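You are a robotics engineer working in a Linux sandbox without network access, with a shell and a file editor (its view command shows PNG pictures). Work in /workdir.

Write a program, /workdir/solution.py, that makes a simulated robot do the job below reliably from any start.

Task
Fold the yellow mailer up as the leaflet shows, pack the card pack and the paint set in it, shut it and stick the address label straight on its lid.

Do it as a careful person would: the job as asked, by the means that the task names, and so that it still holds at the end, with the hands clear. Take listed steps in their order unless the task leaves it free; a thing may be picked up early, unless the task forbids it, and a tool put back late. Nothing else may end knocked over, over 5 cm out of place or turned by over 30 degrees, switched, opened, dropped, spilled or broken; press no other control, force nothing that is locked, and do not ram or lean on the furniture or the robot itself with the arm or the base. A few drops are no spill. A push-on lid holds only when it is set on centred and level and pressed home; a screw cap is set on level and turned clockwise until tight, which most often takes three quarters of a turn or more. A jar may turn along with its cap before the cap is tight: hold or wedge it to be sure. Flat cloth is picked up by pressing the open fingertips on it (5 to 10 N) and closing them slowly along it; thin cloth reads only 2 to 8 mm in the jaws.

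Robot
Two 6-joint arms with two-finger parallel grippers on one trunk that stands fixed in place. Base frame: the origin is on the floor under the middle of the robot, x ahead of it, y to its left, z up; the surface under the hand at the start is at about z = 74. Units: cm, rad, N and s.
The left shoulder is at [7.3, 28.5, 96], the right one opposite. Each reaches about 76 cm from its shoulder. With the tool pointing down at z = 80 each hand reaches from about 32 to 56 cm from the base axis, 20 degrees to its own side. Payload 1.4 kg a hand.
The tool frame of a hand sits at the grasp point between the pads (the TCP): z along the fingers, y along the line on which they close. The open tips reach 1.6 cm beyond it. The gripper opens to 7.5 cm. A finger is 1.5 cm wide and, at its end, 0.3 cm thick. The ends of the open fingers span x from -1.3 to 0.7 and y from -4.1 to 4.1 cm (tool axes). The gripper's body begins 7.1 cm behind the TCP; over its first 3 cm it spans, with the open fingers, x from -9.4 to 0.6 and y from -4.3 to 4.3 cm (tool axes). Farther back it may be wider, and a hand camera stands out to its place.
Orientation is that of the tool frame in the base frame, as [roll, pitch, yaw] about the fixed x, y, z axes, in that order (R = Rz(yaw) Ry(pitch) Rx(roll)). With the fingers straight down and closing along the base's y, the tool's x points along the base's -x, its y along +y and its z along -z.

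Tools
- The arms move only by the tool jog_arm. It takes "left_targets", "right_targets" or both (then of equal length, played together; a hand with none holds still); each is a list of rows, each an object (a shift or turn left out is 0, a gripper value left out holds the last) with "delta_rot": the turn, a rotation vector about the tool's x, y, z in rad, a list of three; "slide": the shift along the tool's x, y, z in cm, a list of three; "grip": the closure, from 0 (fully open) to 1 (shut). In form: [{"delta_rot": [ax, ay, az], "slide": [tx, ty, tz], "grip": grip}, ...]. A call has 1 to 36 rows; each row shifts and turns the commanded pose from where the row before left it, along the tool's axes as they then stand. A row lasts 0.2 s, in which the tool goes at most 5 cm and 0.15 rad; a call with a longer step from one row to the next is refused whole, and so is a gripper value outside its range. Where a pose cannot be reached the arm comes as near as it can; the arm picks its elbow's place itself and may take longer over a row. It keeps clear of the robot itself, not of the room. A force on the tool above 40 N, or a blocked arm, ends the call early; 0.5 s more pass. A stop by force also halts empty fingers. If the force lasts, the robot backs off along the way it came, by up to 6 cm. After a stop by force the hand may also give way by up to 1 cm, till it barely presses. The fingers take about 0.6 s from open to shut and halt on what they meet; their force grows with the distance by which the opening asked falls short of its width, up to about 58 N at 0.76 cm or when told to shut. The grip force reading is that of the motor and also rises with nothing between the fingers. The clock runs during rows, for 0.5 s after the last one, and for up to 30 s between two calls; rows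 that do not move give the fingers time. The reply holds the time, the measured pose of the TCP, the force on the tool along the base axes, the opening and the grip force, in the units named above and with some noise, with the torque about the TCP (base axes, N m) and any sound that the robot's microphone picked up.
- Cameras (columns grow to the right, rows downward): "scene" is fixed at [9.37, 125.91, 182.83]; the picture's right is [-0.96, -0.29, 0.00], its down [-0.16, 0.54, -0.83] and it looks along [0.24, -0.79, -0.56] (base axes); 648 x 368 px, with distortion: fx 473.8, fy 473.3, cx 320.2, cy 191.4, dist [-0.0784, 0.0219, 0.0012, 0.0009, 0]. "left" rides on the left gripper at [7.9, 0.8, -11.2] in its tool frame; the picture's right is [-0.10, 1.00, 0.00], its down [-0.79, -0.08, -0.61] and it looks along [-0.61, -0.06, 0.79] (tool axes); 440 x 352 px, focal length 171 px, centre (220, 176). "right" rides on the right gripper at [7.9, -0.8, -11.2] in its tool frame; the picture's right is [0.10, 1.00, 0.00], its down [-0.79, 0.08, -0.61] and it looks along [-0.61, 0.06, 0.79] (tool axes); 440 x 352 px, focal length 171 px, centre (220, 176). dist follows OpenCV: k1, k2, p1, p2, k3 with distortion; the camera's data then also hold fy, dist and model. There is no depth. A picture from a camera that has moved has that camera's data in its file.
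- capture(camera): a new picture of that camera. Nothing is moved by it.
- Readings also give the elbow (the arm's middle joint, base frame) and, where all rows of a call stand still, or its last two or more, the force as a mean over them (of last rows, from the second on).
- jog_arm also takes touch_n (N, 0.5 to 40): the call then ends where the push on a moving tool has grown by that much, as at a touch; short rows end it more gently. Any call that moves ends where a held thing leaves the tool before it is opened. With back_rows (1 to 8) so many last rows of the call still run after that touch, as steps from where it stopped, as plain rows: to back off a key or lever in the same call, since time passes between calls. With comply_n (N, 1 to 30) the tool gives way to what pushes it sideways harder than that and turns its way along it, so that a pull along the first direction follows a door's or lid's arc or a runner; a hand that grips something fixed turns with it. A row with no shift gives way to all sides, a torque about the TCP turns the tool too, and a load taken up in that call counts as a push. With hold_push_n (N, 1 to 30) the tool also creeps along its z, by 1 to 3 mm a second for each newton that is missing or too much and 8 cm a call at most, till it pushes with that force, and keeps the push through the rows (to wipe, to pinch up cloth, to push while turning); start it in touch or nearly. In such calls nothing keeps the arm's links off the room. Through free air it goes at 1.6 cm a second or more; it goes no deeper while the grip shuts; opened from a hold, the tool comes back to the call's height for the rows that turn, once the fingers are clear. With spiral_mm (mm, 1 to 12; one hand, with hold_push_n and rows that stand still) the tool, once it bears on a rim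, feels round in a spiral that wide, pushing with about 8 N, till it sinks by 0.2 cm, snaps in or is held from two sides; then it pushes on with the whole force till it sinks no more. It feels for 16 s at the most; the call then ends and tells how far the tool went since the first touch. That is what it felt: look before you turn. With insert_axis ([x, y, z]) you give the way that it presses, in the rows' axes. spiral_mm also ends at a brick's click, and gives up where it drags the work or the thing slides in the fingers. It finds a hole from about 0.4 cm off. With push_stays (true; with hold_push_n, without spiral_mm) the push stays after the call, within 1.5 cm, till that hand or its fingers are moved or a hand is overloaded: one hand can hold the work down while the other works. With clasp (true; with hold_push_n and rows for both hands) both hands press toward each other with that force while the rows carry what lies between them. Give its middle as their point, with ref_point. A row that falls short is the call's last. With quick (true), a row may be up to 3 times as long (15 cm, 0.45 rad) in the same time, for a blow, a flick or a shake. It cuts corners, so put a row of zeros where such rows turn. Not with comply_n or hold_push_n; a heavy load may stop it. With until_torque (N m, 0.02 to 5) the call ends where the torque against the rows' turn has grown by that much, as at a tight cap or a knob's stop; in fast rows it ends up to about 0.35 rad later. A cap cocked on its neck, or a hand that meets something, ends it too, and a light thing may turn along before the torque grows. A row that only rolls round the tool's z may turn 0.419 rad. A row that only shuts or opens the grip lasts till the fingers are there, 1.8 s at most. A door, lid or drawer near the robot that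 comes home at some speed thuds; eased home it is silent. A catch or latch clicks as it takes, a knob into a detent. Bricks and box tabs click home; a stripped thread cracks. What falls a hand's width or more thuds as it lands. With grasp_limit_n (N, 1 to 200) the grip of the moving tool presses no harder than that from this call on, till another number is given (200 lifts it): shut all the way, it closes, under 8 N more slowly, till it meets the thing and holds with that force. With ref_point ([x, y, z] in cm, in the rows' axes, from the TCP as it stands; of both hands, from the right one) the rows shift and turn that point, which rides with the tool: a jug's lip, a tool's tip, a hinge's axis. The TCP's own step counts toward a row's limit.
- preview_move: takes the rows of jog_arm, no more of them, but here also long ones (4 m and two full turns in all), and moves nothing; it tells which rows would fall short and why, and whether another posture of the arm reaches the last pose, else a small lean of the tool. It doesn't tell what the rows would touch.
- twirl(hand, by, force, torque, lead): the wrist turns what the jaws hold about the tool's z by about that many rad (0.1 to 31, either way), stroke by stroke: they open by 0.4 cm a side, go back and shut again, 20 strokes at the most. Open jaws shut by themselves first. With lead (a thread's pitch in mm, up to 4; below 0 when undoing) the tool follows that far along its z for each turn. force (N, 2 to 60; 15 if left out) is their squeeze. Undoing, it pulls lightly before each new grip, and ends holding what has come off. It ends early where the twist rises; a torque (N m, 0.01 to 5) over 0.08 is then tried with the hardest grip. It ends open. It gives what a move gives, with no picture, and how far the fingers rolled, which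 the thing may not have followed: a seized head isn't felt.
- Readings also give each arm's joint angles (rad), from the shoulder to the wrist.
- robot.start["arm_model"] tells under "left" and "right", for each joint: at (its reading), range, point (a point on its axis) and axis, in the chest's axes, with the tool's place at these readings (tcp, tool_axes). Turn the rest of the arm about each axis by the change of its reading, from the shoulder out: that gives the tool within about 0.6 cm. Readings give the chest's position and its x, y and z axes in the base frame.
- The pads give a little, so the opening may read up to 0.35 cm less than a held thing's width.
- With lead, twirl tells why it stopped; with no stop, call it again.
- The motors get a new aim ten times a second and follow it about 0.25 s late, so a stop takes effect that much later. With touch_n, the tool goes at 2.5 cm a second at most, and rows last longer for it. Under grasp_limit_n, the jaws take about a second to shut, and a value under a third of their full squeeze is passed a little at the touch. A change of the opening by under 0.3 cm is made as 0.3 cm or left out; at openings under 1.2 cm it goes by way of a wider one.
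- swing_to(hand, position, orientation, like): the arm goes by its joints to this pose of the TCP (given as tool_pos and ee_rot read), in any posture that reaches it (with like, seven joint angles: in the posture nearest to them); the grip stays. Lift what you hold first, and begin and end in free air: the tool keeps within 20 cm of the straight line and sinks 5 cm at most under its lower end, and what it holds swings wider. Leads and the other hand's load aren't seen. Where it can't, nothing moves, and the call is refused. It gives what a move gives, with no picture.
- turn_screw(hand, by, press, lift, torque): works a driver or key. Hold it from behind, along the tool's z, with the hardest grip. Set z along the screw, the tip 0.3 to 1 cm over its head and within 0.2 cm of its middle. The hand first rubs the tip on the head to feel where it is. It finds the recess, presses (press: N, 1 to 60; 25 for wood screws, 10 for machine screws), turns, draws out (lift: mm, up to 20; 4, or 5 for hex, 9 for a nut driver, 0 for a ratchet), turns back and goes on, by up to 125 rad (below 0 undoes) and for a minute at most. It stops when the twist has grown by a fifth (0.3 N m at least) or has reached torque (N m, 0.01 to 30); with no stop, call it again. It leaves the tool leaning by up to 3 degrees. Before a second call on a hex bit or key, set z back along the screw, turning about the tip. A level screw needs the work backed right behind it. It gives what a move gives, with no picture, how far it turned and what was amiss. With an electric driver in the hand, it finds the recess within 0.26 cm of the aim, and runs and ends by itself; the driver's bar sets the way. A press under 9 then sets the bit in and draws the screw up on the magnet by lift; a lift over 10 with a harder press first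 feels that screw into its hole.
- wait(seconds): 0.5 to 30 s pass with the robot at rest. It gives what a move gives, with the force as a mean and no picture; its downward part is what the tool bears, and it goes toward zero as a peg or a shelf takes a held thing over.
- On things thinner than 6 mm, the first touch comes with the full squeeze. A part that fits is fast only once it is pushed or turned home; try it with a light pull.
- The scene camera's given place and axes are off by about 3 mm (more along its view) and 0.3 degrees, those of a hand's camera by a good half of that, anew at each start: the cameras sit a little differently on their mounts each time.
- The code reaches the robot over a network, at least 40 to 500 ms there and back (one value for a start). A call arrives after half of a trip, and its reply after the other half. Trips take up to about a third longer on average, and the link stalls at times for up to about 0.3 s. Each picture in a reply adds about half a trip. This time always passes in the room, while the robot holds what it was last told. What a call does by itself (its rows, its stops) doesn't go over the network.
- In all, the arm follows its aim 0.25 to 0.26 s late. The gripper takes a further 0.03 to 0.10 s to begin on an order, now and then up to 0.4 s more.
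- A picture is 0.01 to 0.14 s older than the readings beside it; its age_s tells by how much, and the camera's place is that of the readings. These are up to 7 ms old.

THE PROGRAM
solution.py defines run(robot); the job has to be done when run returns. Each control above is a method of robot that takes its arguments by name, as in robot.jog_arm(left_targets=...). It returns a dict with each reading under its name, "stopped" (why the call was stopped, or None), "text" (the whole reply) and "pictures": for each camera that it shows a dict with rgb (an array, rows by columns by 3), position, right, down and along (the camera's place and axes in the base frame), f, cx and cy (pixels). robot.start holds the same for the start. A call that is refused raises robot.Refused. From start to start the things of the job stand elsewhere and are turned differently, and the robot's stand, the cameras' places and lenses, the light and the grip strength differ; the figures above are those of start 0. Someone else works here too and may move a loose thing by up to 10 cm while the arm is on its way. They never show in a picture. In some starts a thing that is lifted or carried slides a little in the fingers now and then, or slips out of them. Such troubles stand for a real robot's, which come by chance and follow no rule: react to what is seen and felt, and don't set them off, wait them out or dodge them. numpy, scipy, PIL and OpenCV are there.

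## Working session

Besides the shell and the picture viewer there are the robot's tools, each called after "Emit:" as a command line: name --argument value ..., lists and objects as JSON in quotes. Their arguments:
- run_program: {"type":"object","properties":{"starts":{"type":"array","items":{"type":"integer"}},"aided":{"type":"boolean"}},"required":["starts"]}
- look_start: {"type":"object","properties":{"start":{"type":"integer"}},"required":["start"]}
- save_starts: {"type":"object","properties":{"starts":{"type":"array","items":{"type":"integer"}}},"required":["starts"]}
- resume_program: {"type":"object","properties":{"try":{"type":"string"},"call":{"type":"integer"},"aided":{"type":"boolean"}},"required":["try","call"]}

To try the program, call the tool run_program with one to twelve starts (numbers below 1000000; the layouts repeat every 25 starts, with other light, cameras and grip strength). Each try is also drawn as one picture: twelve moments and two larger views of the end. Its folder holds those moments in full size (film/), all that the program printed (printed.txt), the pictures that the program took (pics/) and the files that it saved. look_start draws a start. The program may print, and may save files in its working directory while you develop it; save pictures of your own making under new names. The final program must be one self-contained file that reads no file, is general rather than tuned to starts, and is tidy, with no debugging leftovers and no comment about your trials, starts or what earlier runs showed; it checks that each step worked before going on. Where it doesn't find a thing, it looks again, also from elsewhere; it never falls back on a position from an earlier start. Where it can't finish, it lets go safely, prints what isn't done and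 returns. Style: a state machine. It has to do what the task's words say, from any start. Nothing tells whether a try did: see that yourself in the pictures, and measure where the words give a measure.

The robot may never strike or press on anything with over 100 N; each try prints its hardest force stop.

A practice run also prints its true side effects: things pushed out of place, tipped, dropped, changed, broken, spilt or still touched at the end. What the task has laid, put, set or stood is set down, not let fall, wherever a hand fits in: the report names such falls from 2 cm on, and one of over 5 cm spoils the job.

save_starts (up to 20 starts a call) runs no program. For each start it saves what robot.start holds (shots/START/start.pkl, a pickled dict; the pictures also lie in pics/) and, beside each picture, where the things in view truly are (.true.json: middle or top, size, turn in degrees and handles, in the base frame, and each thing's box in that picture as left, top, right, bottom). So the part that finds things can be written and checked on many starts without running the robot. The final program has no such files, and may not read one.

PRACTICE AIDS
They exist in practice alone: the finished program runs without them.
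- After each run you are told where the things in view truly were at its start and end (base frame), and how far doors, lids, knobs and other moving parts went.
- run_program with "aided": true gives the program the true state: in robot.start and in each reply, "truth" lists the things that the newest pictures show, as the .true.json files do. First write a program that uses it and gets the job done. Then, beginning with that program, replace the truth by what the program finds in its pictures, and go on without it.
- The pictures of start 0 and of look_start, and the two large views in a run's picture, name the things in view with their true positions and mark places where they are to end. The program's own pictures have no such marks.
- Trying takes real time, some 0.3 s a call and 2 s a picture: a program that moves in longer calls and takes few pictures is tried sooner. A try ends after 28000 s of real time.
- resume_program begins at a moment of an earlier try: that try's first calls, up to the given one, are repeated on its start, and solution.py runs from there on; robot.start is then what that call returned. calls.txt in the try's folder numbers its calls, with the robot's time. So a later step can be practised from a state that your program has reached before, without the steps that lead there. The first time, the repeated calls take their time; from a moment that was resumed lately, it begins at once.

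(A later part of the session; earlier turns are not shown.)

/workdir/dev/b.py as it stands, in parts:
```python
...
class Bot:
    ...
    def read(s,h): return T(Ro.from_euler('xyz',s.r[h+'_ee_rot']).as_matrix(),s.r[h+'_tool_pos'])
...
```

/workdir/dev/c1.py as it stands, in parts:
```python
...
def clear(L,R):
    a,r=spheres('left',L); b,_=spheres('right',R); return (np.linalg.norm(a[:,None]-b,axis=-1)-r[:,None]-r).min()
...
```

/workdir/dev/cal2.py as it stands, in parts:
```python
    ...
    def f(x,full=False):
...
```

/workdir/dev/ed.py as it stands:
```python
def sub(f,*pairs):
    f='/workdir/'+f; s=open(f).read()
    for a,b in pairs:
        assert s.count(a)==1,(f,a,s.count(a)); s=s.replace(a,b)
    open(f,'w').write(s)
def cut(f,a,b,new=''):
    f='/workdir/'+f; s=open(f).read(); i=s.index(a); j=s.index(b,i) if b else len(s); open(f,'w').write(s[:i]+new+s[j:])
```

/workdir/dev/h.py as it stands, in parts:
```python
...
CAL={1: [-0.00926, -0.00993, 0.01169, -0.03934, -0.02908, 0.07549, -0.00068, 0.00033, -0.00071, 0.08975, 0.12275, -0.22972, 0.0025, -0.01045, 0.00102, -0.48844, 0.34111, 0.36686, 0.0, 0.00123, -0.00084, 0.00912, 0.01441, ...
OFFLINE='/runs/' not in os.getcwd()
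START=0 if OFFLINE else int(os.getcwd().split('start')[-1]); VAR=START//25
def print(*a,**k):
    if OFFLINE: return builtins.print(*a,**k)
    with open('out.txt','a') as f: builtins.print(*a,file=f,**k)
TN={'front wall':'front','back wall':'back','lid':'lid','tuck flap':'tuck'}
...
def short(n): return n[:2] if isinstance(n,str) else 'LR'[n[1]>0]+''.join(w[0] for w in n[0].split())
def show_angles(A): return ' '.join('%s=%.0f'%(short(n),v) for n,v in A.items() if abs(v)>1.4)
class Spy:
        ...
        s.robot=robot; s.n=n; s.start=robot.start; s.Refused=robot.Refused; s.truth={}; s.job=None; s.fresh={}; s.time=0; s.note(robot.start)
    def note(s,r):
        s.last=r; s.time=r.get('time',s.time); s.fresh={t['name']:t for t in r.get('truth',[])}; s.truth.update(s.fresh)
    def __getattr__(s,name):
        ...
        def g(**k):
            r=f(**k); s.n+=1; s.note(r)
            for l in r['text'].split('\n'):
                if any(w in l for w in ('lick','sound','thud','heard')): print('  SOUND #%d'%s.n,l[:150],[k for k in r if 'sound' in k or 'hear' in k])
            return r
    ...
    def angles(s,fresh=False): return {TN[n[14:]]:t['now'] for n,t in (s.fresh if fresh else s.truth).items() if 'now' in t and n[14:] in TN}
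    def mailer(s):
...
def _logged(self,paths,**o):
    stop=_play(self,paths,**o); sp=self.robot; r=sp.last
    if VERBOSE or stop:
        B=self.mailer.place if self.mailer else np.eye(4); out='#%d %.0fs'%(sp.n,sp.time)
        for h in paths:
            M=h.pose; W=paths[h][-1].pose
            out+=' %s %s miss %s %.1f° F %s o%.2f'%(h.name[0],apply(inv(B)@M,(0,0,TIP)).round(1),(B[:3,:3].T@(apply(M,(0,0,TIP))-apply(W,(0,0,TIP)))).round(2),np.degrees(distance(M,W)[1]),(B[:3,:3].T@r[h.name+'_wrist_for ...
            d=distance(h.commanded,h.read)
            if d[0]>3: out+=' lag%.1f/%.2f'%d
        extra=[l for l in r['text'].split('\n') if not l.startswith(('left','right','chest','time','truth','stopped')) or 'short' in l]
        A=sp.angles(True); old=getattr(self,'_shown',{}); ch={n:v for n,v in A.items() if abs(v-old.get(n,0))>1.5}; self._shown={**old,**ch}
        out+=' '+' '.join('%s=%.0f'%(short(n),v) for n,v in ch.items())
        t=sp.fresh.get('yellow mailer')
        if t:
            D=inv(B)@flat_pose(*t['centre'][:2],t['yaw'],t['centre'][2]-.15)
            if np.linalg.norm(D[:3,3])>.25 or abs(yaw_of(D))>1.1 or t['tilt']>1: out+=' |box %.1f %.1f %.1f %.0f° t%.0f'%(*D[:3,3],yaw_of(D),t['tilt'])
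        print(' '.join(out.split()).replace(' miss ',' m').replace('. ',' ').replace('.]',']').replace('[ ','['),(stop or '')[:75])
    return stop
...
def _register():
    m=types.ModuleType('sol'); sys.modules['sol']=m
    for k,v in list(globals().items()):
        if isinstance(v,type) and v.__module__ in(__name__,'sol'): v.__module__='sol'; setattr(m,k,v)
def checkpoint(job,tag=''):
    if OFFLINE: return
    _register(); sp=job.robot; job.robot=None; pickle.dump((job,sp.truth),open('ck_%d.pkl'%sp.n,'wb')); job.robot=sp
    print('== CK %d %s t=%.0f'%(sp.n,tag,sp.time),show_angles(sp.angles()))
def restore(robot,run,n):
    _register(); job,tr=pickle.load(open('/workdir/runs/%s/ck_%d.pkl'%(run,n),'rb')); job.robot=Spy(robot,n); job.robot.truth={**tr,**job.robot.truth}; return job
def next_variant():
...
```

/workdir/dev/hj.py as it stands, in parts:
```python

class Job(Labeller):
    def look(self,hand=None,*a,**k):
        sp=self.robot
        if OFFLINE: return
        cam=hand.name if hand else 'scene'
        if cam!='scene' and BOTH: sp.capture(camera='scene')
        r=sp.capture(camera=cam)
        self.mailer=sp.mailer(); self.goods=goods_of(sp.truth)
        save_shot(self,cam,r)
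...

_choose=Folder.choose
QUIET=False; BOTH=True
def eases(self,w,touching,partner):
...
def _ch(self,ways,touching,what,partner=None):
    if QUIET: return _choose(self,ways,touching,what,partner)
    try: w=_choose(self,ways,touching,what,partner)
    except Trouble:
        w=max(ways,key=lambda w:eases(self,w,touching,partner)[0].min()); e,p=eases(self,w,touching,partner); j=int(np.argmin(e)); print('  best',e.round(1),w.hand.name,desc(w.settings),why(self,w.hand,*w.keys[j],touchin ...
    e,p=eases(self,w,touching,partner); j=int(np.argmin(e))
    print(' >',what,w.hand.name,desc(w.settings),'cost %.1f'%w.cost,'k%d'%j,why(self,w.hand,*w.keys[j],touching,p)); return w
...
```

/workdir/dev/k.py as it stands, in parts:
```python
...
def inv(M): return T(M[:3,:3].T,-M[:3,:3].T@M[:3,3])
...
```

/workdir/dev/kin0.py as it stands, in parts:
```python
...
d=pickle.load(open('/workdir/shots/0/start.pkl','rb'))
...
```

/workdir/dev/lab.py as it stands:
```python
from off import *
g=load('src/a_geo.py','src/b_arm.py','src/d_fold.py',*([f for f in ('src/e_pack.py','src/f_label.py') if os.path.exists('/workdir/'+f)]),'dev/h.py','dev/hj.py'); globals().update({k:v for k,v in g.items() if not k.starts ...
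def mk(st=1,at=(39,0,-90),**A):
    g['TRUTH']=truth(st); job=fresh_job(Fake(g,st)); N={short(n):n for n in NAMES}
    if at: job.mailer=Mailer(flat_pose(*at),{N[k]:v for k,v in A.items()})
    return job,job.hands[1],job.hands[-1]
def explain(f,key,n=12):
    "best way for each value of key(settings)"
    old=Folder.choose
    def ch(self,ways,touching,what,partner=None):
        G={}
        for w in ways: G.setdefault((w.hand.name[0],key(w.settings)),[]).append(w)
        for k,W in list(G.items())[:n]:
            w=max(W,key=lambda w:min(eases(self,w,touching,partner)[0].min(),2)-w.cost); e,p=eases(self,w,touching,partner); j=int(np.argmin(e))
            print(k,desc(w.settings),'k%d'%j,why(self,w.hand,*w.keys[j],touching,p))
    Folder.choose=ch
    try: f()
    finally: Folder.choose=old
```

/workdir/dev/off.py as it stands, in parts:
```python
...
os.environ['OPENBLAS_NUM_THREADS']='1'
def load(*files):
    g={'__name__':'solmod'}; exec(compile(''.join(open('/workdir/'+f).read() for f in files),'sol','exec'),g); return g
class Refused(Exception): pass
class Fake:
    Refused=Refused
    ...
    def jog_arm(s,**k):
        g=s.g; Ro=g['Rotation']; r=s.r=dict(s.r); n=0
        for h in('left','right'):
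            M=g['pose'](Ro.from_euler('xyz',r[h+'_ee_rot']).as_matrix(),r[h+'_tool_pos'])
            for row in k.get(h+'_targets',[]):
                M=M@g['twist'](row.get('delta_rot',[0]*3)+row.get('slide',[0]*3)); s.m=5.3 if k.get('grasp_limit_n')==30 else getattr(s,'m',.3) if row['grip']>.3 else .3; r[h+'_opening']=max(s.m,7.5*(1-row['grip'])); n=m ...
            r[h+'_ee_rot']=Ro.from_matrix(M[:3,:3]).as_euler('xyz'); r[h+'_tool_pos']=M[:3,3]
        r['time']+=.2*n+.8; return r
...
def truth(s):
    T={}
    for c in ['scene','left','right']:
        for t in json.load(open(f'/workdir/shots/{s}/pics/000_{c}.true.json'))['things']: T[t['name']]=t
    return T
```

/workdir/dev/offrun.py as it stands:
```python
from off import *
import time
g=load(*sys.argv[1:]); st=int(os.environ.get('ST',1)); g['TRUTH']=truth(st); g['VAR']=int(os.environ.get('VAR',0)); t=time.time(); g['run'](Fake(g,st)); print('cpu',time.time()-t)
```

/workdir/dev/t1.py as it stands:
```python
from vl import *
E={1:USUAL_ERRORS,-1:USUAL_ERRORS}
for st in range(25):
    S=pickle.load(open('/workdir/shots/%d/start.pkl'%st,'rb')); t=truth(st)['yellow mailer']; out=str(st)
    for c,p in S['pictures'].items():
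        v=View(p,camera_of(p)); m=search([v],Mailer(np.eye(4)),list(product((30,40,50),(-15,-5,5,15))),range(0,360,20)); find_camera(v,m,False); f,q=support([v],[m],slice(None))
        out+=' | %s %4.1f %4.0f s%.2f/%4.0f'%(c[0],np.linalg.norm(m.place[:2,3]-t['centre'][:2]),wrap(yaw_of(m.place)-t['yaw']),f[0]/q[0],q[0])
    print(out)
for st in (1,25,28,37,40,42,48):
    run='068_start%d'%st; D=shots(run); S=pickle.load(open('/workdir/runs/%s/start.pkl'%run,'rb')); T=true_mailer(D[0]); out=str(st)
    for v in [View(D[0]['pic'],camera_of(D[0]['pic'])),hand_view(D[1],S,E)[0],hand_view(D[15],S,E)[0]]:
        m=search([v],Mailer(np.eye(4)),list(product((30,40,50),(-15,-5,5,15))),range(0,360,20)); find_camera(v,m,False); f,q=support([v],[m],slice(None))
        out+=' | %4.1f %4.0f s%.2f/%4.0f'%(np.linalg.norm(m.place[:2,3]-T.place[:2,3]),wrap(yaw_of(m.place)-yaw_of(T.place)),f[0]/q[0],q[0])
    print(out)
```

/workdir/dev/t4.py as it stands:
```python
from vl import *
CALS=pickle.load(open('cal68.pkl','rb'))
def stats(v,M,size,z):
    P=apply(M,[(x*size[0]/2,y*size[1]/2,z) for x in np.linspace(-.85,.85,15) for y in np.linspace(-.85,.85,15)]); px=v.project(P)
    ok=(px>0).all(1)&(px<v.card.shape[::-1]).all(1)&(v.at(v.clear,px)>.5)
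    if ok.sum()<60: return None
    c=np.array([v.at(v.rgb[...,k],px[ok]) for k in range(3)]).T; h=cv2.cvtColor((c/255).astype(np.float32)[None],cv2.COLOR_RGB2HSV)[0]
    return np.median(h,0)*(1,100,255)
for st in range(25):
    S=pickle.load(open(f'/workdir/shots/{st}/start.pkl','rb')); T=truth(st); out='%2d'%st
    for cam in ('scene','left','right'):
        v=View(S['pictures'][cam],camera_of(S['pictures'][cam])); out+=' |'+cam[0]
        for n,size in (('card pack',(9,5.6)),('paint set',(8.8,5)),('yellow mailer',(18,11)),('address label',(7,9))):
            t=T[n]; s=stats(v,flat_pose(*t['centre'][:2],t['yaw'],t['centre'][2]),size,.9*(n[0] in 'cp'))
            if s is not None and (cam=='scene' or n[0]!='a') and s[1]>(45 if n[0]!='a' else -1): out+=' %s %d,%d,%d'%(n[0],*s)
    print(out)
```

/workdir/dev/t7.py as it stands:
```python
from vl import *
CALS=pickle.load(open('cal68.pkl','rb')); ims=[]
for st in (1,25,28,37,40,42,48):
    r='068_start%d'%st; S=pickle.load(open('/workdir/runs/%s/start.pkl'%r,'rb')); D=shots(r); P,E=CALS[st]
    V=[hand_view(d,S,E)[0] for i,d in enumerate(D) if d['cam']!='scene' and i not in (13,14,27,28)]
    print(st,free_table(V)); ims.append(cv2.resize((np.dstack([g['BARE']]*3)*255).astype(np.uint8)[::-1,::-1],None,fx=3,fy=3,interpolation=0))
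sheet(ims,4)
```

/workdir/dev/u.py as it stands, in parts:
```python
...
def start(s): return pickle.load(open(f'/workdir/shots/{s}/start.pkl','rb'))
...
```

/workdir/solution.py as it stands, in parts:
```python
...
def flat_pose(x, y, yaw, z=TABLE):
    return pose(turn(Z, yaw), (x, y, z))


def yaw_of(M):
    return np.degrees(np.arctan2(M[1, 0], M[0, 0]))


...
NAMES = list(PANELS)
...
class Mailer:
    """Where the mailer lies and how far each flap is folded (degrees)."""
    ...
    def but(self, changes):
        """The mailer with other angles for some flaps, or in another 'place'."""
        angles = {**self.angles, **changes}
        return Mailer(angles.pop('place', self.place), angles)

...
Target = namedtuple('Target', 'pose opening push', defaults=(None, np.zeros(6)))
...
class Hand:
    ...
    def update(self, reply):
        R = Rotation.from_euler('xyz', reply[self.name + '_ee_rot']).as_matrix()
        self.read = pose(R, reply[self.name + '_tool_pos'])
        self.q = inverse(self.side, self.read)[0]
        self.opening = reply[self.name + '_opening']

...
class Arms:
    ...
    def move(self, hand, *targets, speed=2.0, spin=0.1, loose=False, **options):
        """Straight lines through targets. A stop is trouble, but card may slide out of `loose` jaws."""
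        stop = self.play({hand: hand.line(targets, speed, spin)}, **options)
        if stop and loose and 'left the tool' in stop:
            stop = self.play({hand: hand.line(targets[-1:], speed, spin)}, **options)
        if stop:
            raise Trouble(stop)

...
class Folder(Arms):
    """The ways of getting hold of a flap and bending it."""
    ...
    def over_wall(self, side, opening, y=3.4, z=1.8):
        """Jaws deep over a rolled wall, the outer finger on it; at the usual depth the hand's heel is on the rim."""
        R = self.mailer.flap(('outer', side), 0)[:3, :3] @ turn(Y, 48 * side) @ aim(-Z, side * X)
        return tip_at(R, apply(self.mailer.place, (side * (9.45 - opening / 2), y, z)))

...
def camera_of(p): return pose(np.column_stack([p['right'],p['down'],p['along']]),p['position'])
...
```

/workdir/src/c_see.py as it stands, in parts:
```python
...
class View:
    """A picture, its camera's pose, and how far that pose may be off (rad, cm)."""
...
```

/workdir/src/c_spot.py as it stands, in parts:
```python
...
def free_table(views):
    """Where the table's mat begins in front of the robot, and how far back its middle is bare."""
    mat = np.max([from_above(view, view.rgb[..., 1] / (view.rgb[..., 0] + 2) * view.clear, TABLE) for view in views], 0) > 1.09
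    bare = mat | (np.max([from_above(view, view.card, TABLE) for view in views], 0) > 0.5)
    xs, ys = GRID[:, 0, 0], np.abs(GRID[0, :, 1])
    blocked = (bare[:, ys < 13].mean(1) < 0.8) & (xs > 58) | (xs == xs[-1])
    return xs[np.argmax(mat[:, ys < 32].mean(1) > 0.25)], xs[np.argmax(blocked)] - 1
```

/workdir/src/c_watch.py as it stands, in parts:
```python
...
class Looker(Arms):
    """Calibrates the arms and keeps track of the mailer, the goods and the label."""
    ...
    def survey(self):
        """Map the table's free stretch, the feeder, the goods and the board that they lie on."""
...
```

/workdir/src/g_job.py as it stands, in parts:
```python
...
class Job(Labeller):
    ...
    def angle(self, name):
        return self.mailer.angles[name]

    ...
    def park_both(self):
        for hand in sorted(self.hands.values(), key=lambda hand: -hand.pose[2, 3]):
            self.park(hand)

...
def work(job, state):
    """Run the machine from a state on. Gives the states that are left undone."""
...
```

```bash
cd /workdir; mkdir -p dev/old; mv dev/e?.py dev/e10.py dev/x?.py dev/b.py dev/c1.py dev/colfit*.py dev/d_old.py dev/flat.py dev/geo.py dev/k.py dev/kin0.py dev/lab.py dev/lay*.py dev/rect.py dev/stiff.py dev/t1.py dev/t4.py dev/t7.py dev/t8.py dev/tab.py dev/u.py dev/build.sh dev/mk.sh dev/cal.py dev/cal2.py dev/old/ 2>/dev/null; cp dev/h.py dev/hj.py dev/old/
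cat > dev/mk <<'E'
#!/bin/bash
# mk [extra files]: aided build; mk final: the plain program
cd /workdir
if [ "$1" = final ]; then cat src/[a-g]_*.py > solution.py; else cat src/[a-g]_*.py dev/h.py dev/hj.py "$@" > solution.py; fi
python3 -c "import ast;ast.parse(open('solution.py').read())"
E
python3 - <<'E'
import sys; sys.path.insert(0,'dev')
from ed import *
cut('dev/h.py','CAL={','OFFLINE=')
sub('dev/h.py',
("        B=self.mailer.place if self.mailer else np.eye(4); out=","        B=self.mailer.place; out="),
("            D=inv(B)@flat_pose(*t['centre'][:2],t['yaw'],t['centre'][2]-.15)\n            if np.linalg.norm(D[:3,3])>.25 or abs(yaw_of(D))>1.1 or t['tilt']>1:",
 "            D=inv(B)@getattr(self,'G',np.eye(4))@flat_pose(*t['centre'][:2],t['yaw'],t['centre'][2]-.15)\n            if np.linalg.norm(D[:3,3])>.35 or abs(yaw_of(D))>1.5 or t['tilt']>1:"),
("    _register(); sp=job.robot; job.robot=None; pickle.dump((job,sp.truth),open('ck_%d.pkl'%sp.n,'wb')); job.robot=sp\n",
 "    _register(); sp=job.robot; keep=job.views,job.last_plan; job.robot=None; job.views=job.views[-2:]; job.last_plan=None\n    pickle.dump((job,sp.truth,tag),open('ck_%d.pkl'%sp.n,'wb')); job.robot=sp; job.views,job.last_plan=keep\n"),
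("job,tr=pickle.load(open('/workdir/runs/%s/ck_%d.pkl'%(run,n),'rb')); job.robot=Spy(robot,n); job.robot.truth={**tr,**job.robot.truth}; return job",
 "job,tr,tag=pickle.load(open('/workdir/runs/%s/ck_%d.pkl'%(run,n),'rb')); job.robot=Spy(robot,n); job.robot.truth={**tr,**job.robot.truth}; return job,tag"),
("    def note(s,r):\n        s.last=r; s.time=r.get('time',s.time); s.fresh={t['name']:t for t in r.get('truth',[])}; s.truth.update(s.fresh)",
 "    def note(s,r):\n        s.last=r; s.time=r.get('time',s.time); s.fresh={t['name']:t for t in r.get('truth',[])}; s.truth.update(s.fresh); s.stamp={**s.__dict__.get('stamp',{}),**dict.fromkeys(s.fresh,s.n)}"),
("print('  SOUND #%d'%s.n,l[:150],[k for k in r if 'sound' in k or 'hear' in k])","print('  SOUND #%d'%s.n,l[:100])"),
)
cut('dev/hj.py','class Job(Labeller)','_choose=Folder.choose','''import time
TRUE_NAME={'card pack':'card pack','paint set':'paint set','label':'address label'}
def true_thing(T,n): t=T[TRUE_NAME[n]]; return flat_pose(*t['centre'][:2],t['yaw'],t['centre'][2]-SIZES[n][2]/2)
def pl(M): return '%.1f %.1f %.0f'%(M[0,3],M[1,3],yaw_of(M))
def dpl(A,B): D=inv(A)@B; return '%.2f %.2f %.1f°'%(D[0,3],D[1,3],yaw_of(D))
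ORACLE=False; RESUME={}; STOP_AT=None
_look=Looker.look; _track=track; _fit=Looker.fit_arms; _notice=Looker.notice; _survey=Looker.survey
def _tr(views,mailer,spreads):
    cams=[v.camera for v in views]; r=_track(views,mailer,spreads); TRACKS.append((cams,mailer.place,dict(mailer.angles),spreads,r)); return r
TRACKS=[]; track=_tr
def _lk(self):
    sp=self.robot; TRACKS.clear(); n0=sp.n; t0=time.process_time()
    try: _look(self)
    finally:
        if TRACKS:
            fresh=[n for n,k in sp.stamp.items() if k>n0]; sp.fresh={n:sp.truth[n] for n in fresh}
            T=sp.mailer(); T=T.but({'place':self.G@T.place}); m=self.mailer; cams,P0,A0,spreads,r=TRACKS[0]; known=[TN[n[14:]] for n in fresh if n[14:] in TN]
            pickle.dump(dict(pics=[v.picture for v in self.views],cams=cams,dark=[v.dark>0 for v in self.views],clear=[v.clear>0 for v in self.views],prior=(P0,A0),spreads=spreads,true=(T.place,T.angles),known=known,tilt=sp.truth['yellow mailer']['tilt'],got=(m.place,m.angles)),open('look_%04d.pkl'%sp.n,'wb'))
            bad=' '.join('%s %.0f>%.0f(%.0f)'%(short(n),A0[n],m.angles[n],T.angles[n]) for n in known if abs(m.angles[n]-T.angles[n])>4)
            print(' LOOK #%d %.0fs cpu%.1f fit %s off %s | %s | ERR %s'%(sp.n,sp.time,time.process_time()-t0,' '.join('%.2f'%t[-1].fit for t in TRACKS),dpl(T.place,m.place),show_angles({n:T.angles[n] for n in known}),bad),'TILT %d'%sp.truth['yellow mailer']['tilt'] if sp.truth['yellow mailer']['tilt']>1 else '')
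    if ORACLE: self.mailer=self.seen=m.but({'place':T.place,**{n:T.angles[n] for n in known}})
def _ft(self,shots,passes):
    sp=self.robot; t0=time.process_time()
    pickle.dump(dict(shots=[(s.hand.side,s.q,s.hand.mount,s.picture) for s in shots],errors={s:h.errors for s,h in self.hands.items()},place=self.mailer.place,true=sp.mailer().place,truth=sp.truth),open('cal_%04d.pkl'%sp.n,'wb'))
    r=_fit(self,shots,passes); T=sp.mailer().place; self.G=self.mailer.place@inv(T)
    print(' FIT #%d %.0fs cpu%.0f share %.2f true %s gauge %s'%(sp.n,sp.time,time.process_time()-t0,r,pl(T),dpl(T,self.mailer.place))); return r
def _nt(self,name,expected=None):
    M,ok=_notice(self,name,expected); sp=self.robot
    if TRUE_NAME[name] in sp.truth:
        T=self.G@true_thing(sp.truth,name)
        pickle.dump(dict(pics=[v.picture for v in self.views[-3:]],cams=[v.camera for v in self.views[-3:]],name=name,true=T,mailer=(self.mailer.place,self.mailer.angles),expected=expected),open('thing_%04d_%s.pkl'%(sp.n,name[0]),'wb'))
        print(' NOTICE #%d'%sp.n,name,ok,'true',pl(T),'z%.1f'%T[2,3],'off',None if M is None else dpl(T,M)+' dz%.1f'%(M[2,3]-T[2,3]),'in box frame',dpl(self.G@sp.mailer().place,T))
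    return M,ok
def _sv(self): _survey(self); print(' SURVEY edge',self.table_edge,'far',inv(self.obstacles['leaflet'][0])[0,3]-11,'board',pl(self.board))
if not OFFLINE: Looker.look=_lk; Looker.fit_arms=_ft; Looker.notice=_nt; Looker.survey=_sv
class Stop(Exception): pass
def _wrap(name,st):
    def act(job,*a):
        if name==STOP_AT: raise Stop
        checkpoint(job,name); st.action(job,*a)
    return st._replace(action=act)
STATES={n:_wrap(n,s) for n,s in STATES.items()}
def prepare(job): pass
def run(robot):
    if START in RESUME and 'time' in robot.start and robot.start['time']>0 or START in RESUME and 'left_tool_pos' not in robot.start: job,state=restore(robot,*RESUME[START])
    else: job,state=Job(Spy(robot)),next(iter(STATES)); job.G=np.eye(4)
    prepare(job)
    try: undone=work(job,state)
    except Stop: undone='stopped'
    except Exception:
        import traceback; undone='CRASH'; print(traceback.format_exc())
    print('END',undone,'t=%.0f'%job.robot.time); builtins.print('END',undone)

''')
sub('dev/hj.py',("    if QUIET: return","    if QUIET or IMAGINING: return"),("QUIET=False; BOTH=True","""QUIET=False; IMAGINING=[]
_imagine=Folder.imagine
def _im(self,*a):
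    IMAGINING.append(1)
    try: return _imagine(self,*a)
    finally: IMAGINING.pop()
Folder.imagine=_im"""))
sub('dev/off.py',("def load(*files):\n    g={'__name__':'solmod'}; exec(compile(''.join(open('/workdir/'+f).read() for f in files),'sol','exec'),g); return g",
"""def load(*files):
    import glob,linecache
    text=''.join(open(f).read() for f in sorted(glob.glob('/workdir/src/[a-g]_*.py'))+['/workdir/'+f for f in files]); linecache.cache['sol']=(len(text),None,text.splitlines(True),'sol')
    g={'__name__':'solmod'}; exec(compile(text,'sol','exec'),g); return g"""))
E
cat > dev/dry.py <<'E'
"dry run of the state machine on a layout, without pictures: dry.py [-v] starts..."
from off import *
import time,traceback
g=load('dev/h.py','dev/hj.py'); globals().update({k:v for k,v in g.items() if not k.startswith('__') and k!='print'})
V='-v' in sys.argv; g['VERBOSE']=False; g['QUIET']=not V
FAR=json.load(open('/workdir/dev/table.json'))
class Dry(Job):
    def look(s): s.seen=s.mailer
    def notice(s,name,expected=None): return expected,True
    def seek(s,name,expected=None): return expected
    def grip(s,hand,name,hold): Job.grip(s,hand,name,hold)
    def seat(s,hand,side):
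        s.move(hand,Target(s.over_wall(side,1.6),1.6))
    def pick(s,name,way): s.robot.robot.thing=SIZES[name][1]; Job.pick(s,name,way)
    def hand_over(s,hand): s.robot.robot.thing=None; Job.hand_over(s,hand)
    def drag(s,path):
        Job.drag(s,path); s.drags.append(pl(s.mailer.place)+''.join(' '+short(n) for n in HANDLES if s.angle(n)>10))
def one(st):
    T=truth(st); job=Dry(Spy(Fake(g,st))); job.drags=[]; t=T['yellow mailer']; job.mailer=Mailer(flat_pose(*t['centre'][:2],t['yaw']))
    for n in SIZES: job.things[n]=true_thing(T,n)
    g['free_table']=lambda v:FAR[str(st)]; job.survey(); job.park_both(); t0=time.time(); marks=[]
    def ck(job,tag):
        marks.append((tag,time.time()-t0,job.robot.time))
        if V: print('==',tag,'cpu %.0f t %.0f'%marks[-1][1:],pl(job.mailer.place),show_angles(job.mailer.angles))
    g['checkpoint']=ck; print('start',st,pl(job.mailer.place),FAR[str(st)])
    try: undone=work(job,'place the mailer')
    except Exception: traceback.print_exc(); undone=['crash']
    print('  drags',job.drags,'| undone',undone[:1],'cpu %.0f sim %.0f'%(time.time()-t0,job.robot.time),flush=True)
for a in sys.argv[1:]:
    if a!='-v': one(int(a))
E
python3 - <<'E'
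import sys; sys.path.insert(0,'dev')
from ed import *
sub('dev/off.py',("s.m=5.3 if k.get('grasp_limit_n')==30 else getattr(s,'m',.3) if row['grip']>.3 else .3;","s.m=getattr(s,'thing',None) or .3;"))
from off import *
g=load(); globals().update({k:v for k,v in g.items() if not k.startswith('__')})
out={}
for st in range(25):
    S=pickle.load(open('shots/%d/start.pkl'%st,'rb')); out[st]=[float(v) for v in free_table([View(p,camera_of(p)) for p in S['pictures'].values()])]
print(out); json.dump(out,open('dev/table.json','w'))
E
```

```text
Traceback (most recent call last):
  File "<stdin>", line 2, in <module>
ModuleNotFoundError: No module named 'ed'
Traceback (most recent call last):
  File "<stdin>", line 2, in <module>
ModuleNotFoundError: No module named 'ed'
```

```bash
cd /workdir; mv dev/old/ed.py dev/; ls dev dev/old | head -80
python3 - <<'E'
import sys; sys.path.insert(0,'dev')
from ed import *
cut('dev/h.py','CAL={','OFFLINE=')
sub('dev/h.py',
("        B=self.mailer.place if self.mailer else np.eye(4); out=","        B=self.mailer.place; out="),
("            D=inv(B)@flat_pose(*t['centre'][:2],t['yaw'],t['centre'][2]-.15)\n            if np.linalg.norm(D[:3,3])>.25 or abs(yaw_of(D))>1.1 or t['tilt']>1:",
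 "            D=inv(B)@getattr(self,'G',np.eye(4))@flat_pose(*t['centre'][:2],t['yaw'],t['centre'][2]-.15)\n            if np.linalg.norm(D[:3,3])>.35 or abs(yaw_of(D))>1.5 or t['tilt']>1:"),
("    _register(); sp=job.robot; job.robot=None; pickle.dump((job,sp.truth),open('ck_%d.pkl'%sp.n,'wb')); job.robot=sp\n",
 "    _register(); sp=job.robot; keep=job.views,job.last_plan; job.robot=None; job.views=job.views[-2:]; job.last_plan=None\n    pickle.dump((job,sp.truth,tag),open('ck_%d.pkl'%sp.n,'wb')); job.robot=sp; job.views,job.last_plan=keep\n"),
("job,tr=pickle.load(open('/workdir/runs/%s/ck_%d.pkl'%(run,n),'rb')); job.robot=Spy(robot,n); job.robot.truth={**tr,**job.robot.truth}; return job",
 "job,tr,tag=pickle.load(open('/workdir/runs/%s/ck_%d.pkl'%(run,n),'rb')); job.robot=Spy(robot,n); job.robot.truth={**tr,**job.robot.truth}; return job,tag"),
("    def note(s,r):\n        s.last=r; s.time=r.get('time',s.time); s.fresh={t['name']:t for t in r.get('truth',[])}; s.truth.update(s.fresh)",
 "    def note(s,r):\n        s.last=r; s.time=r.get('time',s.time); s.fresh={t['name']:t for t in r.get('truth',[])}; s.truth.update(s.fresh); s.stamp={**s.__dict__.get('stamp',{}),**dict.fromkeys(s.fresh,s.n)}"),
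("print('  SOUND #%d'%s.n,l[:150],[k for k in r if 'sound' in k or 'hear' in k])","print('  SOUND #%d'%s.n,l[:100])"),
)
cut('dev/hj.py','class Job(Labeller)','_choose=Folder.choose','''import time
TRUE_NAME={'card pack':'card pack','paint set':'paint set','label':'address label'}
def true_thing(T,n): t=T[TRUE_NAME[n]]; return flat_pose(*t['centre'][:2],t['yaw'],t['centre'][2]-SIZES[n][2]/2)
def pl(M): return '%.1f %.1f %.0f'%(M[0,3],M[1,3],yaw_of(M))
def dpl(A,B): D=inv(A)@B; return '%.2f %.2f %.1f°'%(D[0,3],D[1,3],yaw_of(D))
ORACLE=False; RESUME={}; STOP_AT=None
_look=Looker.look; _track=track; _fit=Looker.fit_arms; _notice=Looker.notice; _survey=Looker.survey
def _tr(views,mailer,spreads):
    cams=[v.camera for v in views]; r=_track(views,mailer,spreads); TRACKS.append((cams,mailer.place,dict(mailer.angles),spreads,r)); return r
TRACKS=[]
def _lk(self):
    sp=self.robot; TRACKS.clear(); n0=sp.n; t0=time.process_time()
    try: _look(self)
    finally:
        if TRACKS:
            fresh=[n for n,k in sp.stamp.items() if k>n0]; sp.fresh={n:sp.truth[n] for n in fresh}
            T=sp.mailer(); T=T.but({'place':self.G@T.place}); m=self.mailer; cams,P0,A0,spreads,r=TRACKS[0]; known=[TN[n[14:]] for n in fresh if n[14:] in TN]
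            pickle.dump(dict(pics=[v.picture for v in self.views],cams=cams,dark=[v.dark>0 for v in self.views],clear=[v.clear>0 for v in self.views],prior=(P0,A0),spreads=spreads,true=(T.place,T.angles),known=known,tilt=sp.truth['yellow mailer']['tilt'],got=(m.place,m.angles)),open('look_%04d.pkl'%sp.n,'wb'))
            bad=' '.join('%s %.0f>%.0f(%.0f)'%(short(n),A0[n],m.angles[n],T.angles[n]) for n in known if abs(m.angles[n]-T.angles[n])>4)
            print(' LOOK #%d %.0fs cpu%.1f fit %s off %s | %s | ERR %s'%(sp.n,sp.time,time.process_time()-t0,' '.join('%.2f'%t[-1].fit for t in TRACKS),dpl(T.place,m.place),show_angles({n:T.angles[n] for n in NAMES if n in known}),bad),'TILT %d'%sp.truth['yellow mailer']['tilt'] if sp.truth['yellow mailer']['tilt']>1 else '')
    if ORACLE: self.mailer=self.seen=m.but({'place':T.place,**{n:T.angles[n] for n in known}})
def _ft(self,shots,passes):
    sp=self.robot; t0=time.process_time()
    pickle.dump(dict(shots=[(s.hand.side,s.q,s.hand.mount,s.picture) for s in shots],errors={s:h.errors for s,h in self.hands.items()},place=self.mailer.place,true=sp.mailer().place,truth=sp.truth),open('cal_%04d.pkl'%sp.n,'wb'))
    r=_fit(self,shots,passes); T=sp.mailer().place; self.G=self.mailer.place@inv(T)
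    print(' FIT #%d %.0fs cpu%.0f share %.2f true %s gauge %s'%(sp.n,sp.time,time.process_time()-t0,r,pl(T),dpl(T,self.mailer.place))); return r
def _nt(self,name,expected=None):
    M,ok=_notice(self,name,expected); sp=self.robot
    if TRUE_NAME[name] in sp.truth:
        T=self.G@true_thing(sp.truth,name)
        pickle.dump(dict(pics=[v.picture for v in self.views[-3:]],cams=[v.camera for v in self.views[-3:]],name=name,true=T,mailer=(self.mailer.place,self.mailer.angles),expected=expected),open('thing_%04d_%s.pkl'%(sp.n,name[0]),'wb'))
        print(' NOTICE #%d'%sp.n,name,ok,'true',pl(T),'z%.1f'%T[2,3],'off',None if M is None else dpl(T,M)+' dz%.1f'%(M[2,3]-T[2,3]),'in box frame',dpl(self.G@sp.mailer().place,T))
    return M,ok
def _sv(self): _survey(self); print(' SURVEY edge',self.table_edge,'far',inv(self.obstacles['leaflet'][0])[0,3]-11,'board',pl(self.board))
if not OFFLINE: Looker.look=_lk; Looker.fit_arms=_ft; Looker.notice=_nt; Looker.survey=_sv; track=_tr
class Stop(Exception): pass
def _wrap(name,st):
    def act(job,*a):
        if name==STOP_AT: raise Stop
        checkpoint(job,name); st.action(job,*a)
    return st._replace(action=act)
STATES={n:_wrap(n,s) for n,s in STATES.items()}
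def prepare(job): pass
def run(robot):
    if START in RESUME and robot.start.get('time',1)>0: job,state=restore(robot,*RESUME[START])
    else: job,state=Job(Spy(robot)),next(iter(STATES)); job.G=np.eye(4)
    prepare(job)
    try: undone=work(job,state)
    except Stop: undone='stopped'
    except Exception:
        import traceback; undone='CRASH'; print(traceback.format_exc())
    print('END',undone,'t=%.0f'%job.robot.time); builtins.print('END',undone[:1])

''')
sub('dev/hj.py',("    if QUIET: return","    if QUIET or IMAGINING: return"),("QUIET=False; BOTH=True","""QUIET=False; IMAGINING=[]
_imagine=Folder.imagine
def _im(self,*a):
    IMAGINING.append(1)
    try: return _imagine(self,*a)
    finally: IMAGINING.pop()
Folder.imagine=_im"""))
sub('dev/off.py',("def load(*files):\n    g={'__name__':'solmod'}; exec(compile(''.join(open('/workdir/'+f).read() for f in files),'sol','exec'),g); return g",
"""def load(*files):
    import glob,linecache
    text=''.join(open(f).read() for f in sorted(glob.glob('/workdir/src/[a-g]_*.py'))+['/workdir/'+f for f in files]); linecache.cache['sol']=(len(text),None,text.splitlines(True),'sol')
    g={'__name__':'solmod'}; exec(compile(text,'sol','exec'),g); return g"""))
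sub('dev/off.py',("s.m=5.3 if k.get('grasp_limit_n')==30 else getattr(s,'m',.3) if row['grip']>.3 else .3;","s.m=getattr(s,'thing',None) or .3;"))
from off import *
g=load(); globals().update({k:v for k,v in g.items() if not k.startswith('__')})
out={}
for st in range(25):
    S=pickle.load(open('shots/%d/start.pkl'%st,'rb')); out[st]=[float(v) for v in free_table([View(p,camera_of(p)) for p in S['pictures'].values()])]
print(out); json.dump(out,open('dev/table.json','w'))
E
```

```text
dev:
cal.pkl
cal68.pkl
dry.py
ed.py
h.py
hj.py
lg
mk
mont.py
o
off.py
offrun.py
old
queue
sm.py
src_bak1
src_bak2
src_bak3
t2.py
t3.py
t5.py
t6.py
vl.py

dev/old:
b.py
build.sh
c1.py
cal.py
cal2.py
colfit.py
colfit2.py
colfit3.py
d_old.py
e1.py
e10.py
e2.py
e3.py
e4.py
e5.py
e6.py
e7.py
e8.py
e9.py
flat.py
geo.py
h.py
hj.py
k.py
kin0.py
lab.py
lay.py
lay2.py
mk.sh
rect.py
stiff.py
t1.py
t4.py
t7.py
t8.py
tab.py
u.py
x1.py
x2.py
x3.py
x4.py
x5.py
x6.py
x7.py
x8.py
x9.py
{0: [29.0, 79.0], 1: [23.0, 71.0], 2: [29.0, 81.0], 3: [20.0, 67.0], 4: [23.0, 70.0], 5: [28.0, 77.0], 6: [24.0, 81.0], 7: [29.0, 77.0], 8: [19.0, 70.0], 9: [24.0, 72.0], 10: [24.0, 70.0], 11: [28.0, 68.0], 12: [24.0, 72.0], 13: [19.0, 66.0], 14: [28.0, 75.0], 15: [19.0, 65.0], 16: [23.0, 69.0], 17: [23.0, 72.0], 18: [18.0, 66.0], 19: [19.0, 62.0], 20: [24.0, 76.0], 21: [28.0, 76.0], 22: [35.0, 82.0], 23: [19.0, 69.0], 24: [29.0, 80.0]}
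```

```bash
cd /workdir/dev; timeout 550 python3 dry.py -v 1 2>&1 | cut -c1-200 | tail -90
```

```text
start 1 36.7 1.4 -88 [23.0, 71.0]
== place the mailer cpu 0 t 6 36.7 1.4 -88 
 > flip a flap right ((2, 12, 1), 48) cost 0.5 k2 trunk/cam:5.1 ba/body:6.1
 > pinch a flap right ((2, 0, 1), 2.4, 56, ()) cost 1.0 k1 board/finger6:3.7 card pack/finger12:4.0
== crease the front wall cpu 1 t 42 39.0 -2.0 -90 Ri=25
 > flip a flap right ((-4.5, -25, -1), 42) cost 1.6 k2 Rfe/finger0:3.9 j4:4.4
 > pinch a flap right ((-4.5, -12, -1), 2.4, 78, (fr=120)) cost 2.2 k3 Rfe/finger4:2.7 j4:3.1
== crease the right back ear cpu 2 t 82 39.0 -2.0 -90 fr=63 Ri=25
 > flip a flap right ((-1, 25, 1), 48) cost 1.1 k1 Ri/finger2:3.5 table/cam:7.0
 > pinch a flap right ((1, 25, 1), 2.4, 56, (Rbe=132)) cost 2.3 k1 Ri/finger2:1.8 board/finger7:6.0
== crease the left back ear cpu 2 t 123 39.0 -2.0 -90 fr=63 Rbe=70 Ri=25
 > flip a flap left ((-1, -25, -1), 42) cost 1.7 k2 fr/cam:2.9 reach:3.7
 > pinch a flap left ((1, -25, -1), 2.4, 56, (Lbe=116)) cost 2.6 k0 feeder/finger10:3.7 Lfe/cam:8.8
== crease the right inner wall cpu 2 t 164 39.0 -2.0 -90 fr=63 Rbe=70 Ri=25 Lbe=60
 > pinch a flap right ((2, 12, 1), 2.4, 43.5, (Ri=140)) cost 1.6 k1 board/finger3:1.6 card pack/finger5:1.7
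== crease the left inner wall cpu 3 t 192 39.0 -2.0 -90 fr=63 Rbe=70 Ri=74 Lbe=60
 > flip a flap left ((-2, -25, -1), 48) cost 1.9 k1 feeder/finger9:1.5 Lfe/finger4:3.0
 > pinch a flap left ((-2, -25, -1), 2.4, 78, (Li=140)) cost 3.7 k1 feeder/finger9:0.8 trunk/cam:4.8
== stand the front wall up cpu 3 t 232 39.0 -2.0 -90 fr=63 Rbe=70 Ri=74 Lbe=60 Li=74
 > sweep a flap round right (yaw -121 tilt 11, (-4, 4.8), 160) cost 1.1 k2 Rfe/finger4:2.9 trunk/cam:6.1
 > hold the mailer down left xy -6.3 2.2 yaw -113 tilt 31 cost 2.1 k0 other:1.2 Lbe/finger4:5.5
 > sweep a flap round right (yaw -121 tilt 11, (-4, 4.8), 160) cost 1.3 k5 other:2.3 Rfe/finger0:4.2
== fold the right ears in cpu 6 t 246 39.0 -2.0 -90 fr=93 Rbe=70 Ri=74 Lbe=60 Li=74
 > sweep a flap round right (yaw 180 tilt 11, (-0.4, 4), 148) cost 0.8 k5 fr/finger2:2.0 other:7.4
 > sweep a flap round right (yaw 180 tilt 11, (0, 4), 152) cost 0.7 k5 ba/finger0:2.5 reach:6.0
== raise the right wall cpu 10 t 265 39.0 -2.0 -90 fr=93 Rfe=86 Rbe=88 Ri=74 Lbe=60 Li=74
 > pinch a flap right ((0, 0, 1), 2.4, 74.2, (Ro=48 Ri=48, Ro=96 Ri=0)) cost 1.2 k6 Rr/finger0:4.2 j4:7.9
== raise the back wall cpu 10 t 285 39.0 -2.0 -90 fr=93 Rfe=86 Rbe=88 Ro=49 Ri=7 Lbe=60 Li=74
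 > pinch a flap right ((-5, -15, -1), 2.4, 92.8, (fr=89)) cost 1.0 k2 Ri/cam:2.4 trunk/body:11.9
 > pinch a flap left ((-1, 0, -1), 2.8, 78.3, (ba=54)) cost 1.8 k3 Lfe/cam:1.5 table/cam:2.4
 > pinch a flap left ((0, 30, -1), 2.8, 60.3, (ba=87)) cost 1.5 k3 table/cam:1.8 Li/cam:1.9
 > pinch a flap left ((0, 40, -1), 2.8, 60.3, (ba=95)) cost 1.9 k1 Lw/finger12:1.6 feeder/cam:8.4
== roll the right wall over cpu 10 t 372 39.0 -2.0 -90 fr=89 ba=90 Rfe=86 Rbe=88 Ro=49 Ri=7 Lbe=60 Li=74
 > roll a side wall right (35, 50) cost 0.7 k7 Rfe/cam:2.5 table/cam:4.4
== fold the left ears in cpu 11 t 404 39.0 -2.0 -90 fr=90 ba=90 Rfe=90 Rbe=90 Ro=90 Rr=90 Ri=90 Lbe=60 Li=74
 > sweep a flap round left (yaw 86 tilt 24, (0.4, 4), 148) cost 2.1 k5 fr/finger4:1.5 other:2.6
 > sweep a flap round left (yaw 82 tilt 29, (0, 4), 152) cost 2.8 k3 Lfe/finger1:1.0 feeder/cam:4.7
== raise the left wall cpu 14 t 422 39.0 -2.0 -90 fr=90 ba=90 Rfe=90 Rbe=90 Ro=90 Rr=90 Ri=90 Lfe=86 Lbe=88 Li=74
 > pinch a flap left ((-2, -25, -1), 2.4, 74.2, (Lo=48 Li=48, Lo=96 Li=0)) cost 1.9 k0 trunk/cam:2.7 feeder/finger1:6.7
== roll the left wall over cpu 14 t 445 39.0 -2.0 -90 fr=90 ba=90 Rfe=90 Rbe=90 Ro=90 Rr=90 Ri=90 Lfe=86 Lbe=88 Lo=49 Li=7
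 > roll a side wall left (35, 50) cost 0.8 k7 li/finger12:2.1 other:2.2
== pack the card pack cpu 14 t 475 39.0 -2.0 -90 fr=90 ba=90 Rfe=90 Rbe=90 Ro=90 Rr=90 Ri=90 Lfe=90 Lbe=90 Lo=90 Lr=90 Li=90
 > take the card pack right (xy 0.6 -0.0 yaw -0 tilt 34, xy -0.6 0.0 yaw 180 tilt 34) cost 1.9 k3 Rr/finger7:0.9 table/cam:5.4
== pack the paint set cpu 14 t 504 39.0 -2.0 -90 fr=90 ba=90 Rfe=90 Rbe=90 Ro=90 Rr=90 Ri=90 Lfe=90 Lbe=90 Lo=90 Lr=90 Li=90
 > take the paint set right (xy 0.6 -0.0 yaw -0 tilt 34, xy -0.6 0.0 yaw 180 tilt 34) cost 2.1 k3 Li/finger7:0.7 table/cam:5.4
== fold the right wing cpu 15 t 532 39.0 -2.0 -90 fr=90 ba=90 Rfe=90 Rbe=90 Ro=90 Rr=90 Ri=90 Lfe=90 Lbe=90 Lo=90 Lr=90 Li=90
 > sweep a flap round right (yaw 94 tilt 24, (1, 4), 156) cost 2.2 k5 li/finger0:1.4 j6:1.6
 > hold the mailer down left xy -4.0 -1.4 yaw 171 tilt 34 cost 2.0 k1 fr/finger7:1.4 other:3.3
 > sweep a flap round right (yaw 94 tilt 24, (1, 4), 156) cost 2.2 k5 li/finger0:1.4 j6:1.6
== fold the left wing cpu 18 t 557 39.0 -2.0 -90 fr=90 ba=90 Rfe=90 Rbe=90 Rw=90 Ro=90 Rr=90 Ri=90 Lfe=90 Lbe=90 Lo=90 Lr=90 Li=90
 > sweep a flap round left (yaw -113 tilt 31, (-1, 4), 156) cost 2.3 k5 li/finger1:1.7 j6:6.2
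  best [-0.5 -0.3 -0.3 -0.3 -0.3] right xy 3.9 -1.7 yaw -126 tilt 40 Rw/finger9:-0.5 other:0.7
Could not fold the left wing: no room to hold the mailer down.
 > pinch a flap left ((4.5, 0, 1), 2.4, 90, ()) cost 0.5 k1 Lr/finger2:3.4 trunk/finger10:10.9
== fold the left wing cpu 24 t 588 39.0 3.0 -90 fr=90 ba=90 Rfe=90 Rbe=90 Rw=90 Ro=90 Rr=90 Ri=90 Lfe=90 Lbe=90 Lo=90 Lr=90 Li=90
 > sweep a flap round left (yaw -94 tilt 24, (-1, 4), 156) cost 2.2 k5 li/finger0:1.4 j6:2.1
 > hold the mailer down right xy 4.0 -3.2 yaw -32 tilt 34 cost 3.1 k1 fr/finger4:0.3 other:3.3
 > sweep a flap round left (yaw -94 tilt 24, (-1, 4), 156) cost 2.2 k5 li/finger0:1.4 j6:2.1
== fold the tuck flap cpu 27 t 613 39.0 3.0 -90 fr=90 ba=90 Rfe=90 Rbe=90 Rw=90 Ro=90 Rr=90 Ri=90 Lfe=90 Lbe=90 Lw=90 Lo=90 Lr=90 Li=90
 > pinch a flap right ((0, 15, 1), 2.4, 18, (li=-6 tu=86)) cost 1.2 k3 trunk/link1:3.7 li/finger0:3.9
== shut the lid cpu 27 t 642 39.0 3.0 -90 fr=90 ba=90 tu=62 Rfe=90 Rbe=90 Rw=90 Ro=90 Rr=90 Ri=90 Lfe=90 Lbe=90 Lw=90 Lo=90 Lr=90 Li=90
 > shut the lid left (-1, 22) cost 2.5 k6 trunk/link1:1.4 Rw/finger12:3.1
== stick the label on cpu 28 t 680 39.0 3.0 -90 fr=90 ba=90 li=90 tu=90 Rfe=90 Rbe=90 Rw=90 Ro=90 Rr=90 Ri=90 Lfe=90 Lbe=90 Lw=90 Lo=90 Lr=90 Li=90
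 > take the label left (54, 0, -1) cost 1.6 k4 Rw/finger9:4.9 trunk/link1:5.4
== press the label down cpu 28 t 711 39.0 3.0 -90 fr=90 ba=90 li=90 tu=90 Rfe=90 Rbe=90 Rw=90 Ro=90 Rr=90 Ri=90 Lfe=90 Lbe=90 Lw=90 Lo=90 Lr=90 Li=90
 > press the label on left yaw -90 tilt 0 cost 2.0 k1 feeder/finger0:0.8 Rw/finger0:5.4
  drags ['39.0 -2.0 -90 Ri', '39.0 3.0 -90 fr Ri Li Rbe Lbe'] | undone [] cpu 28 sim 746
```

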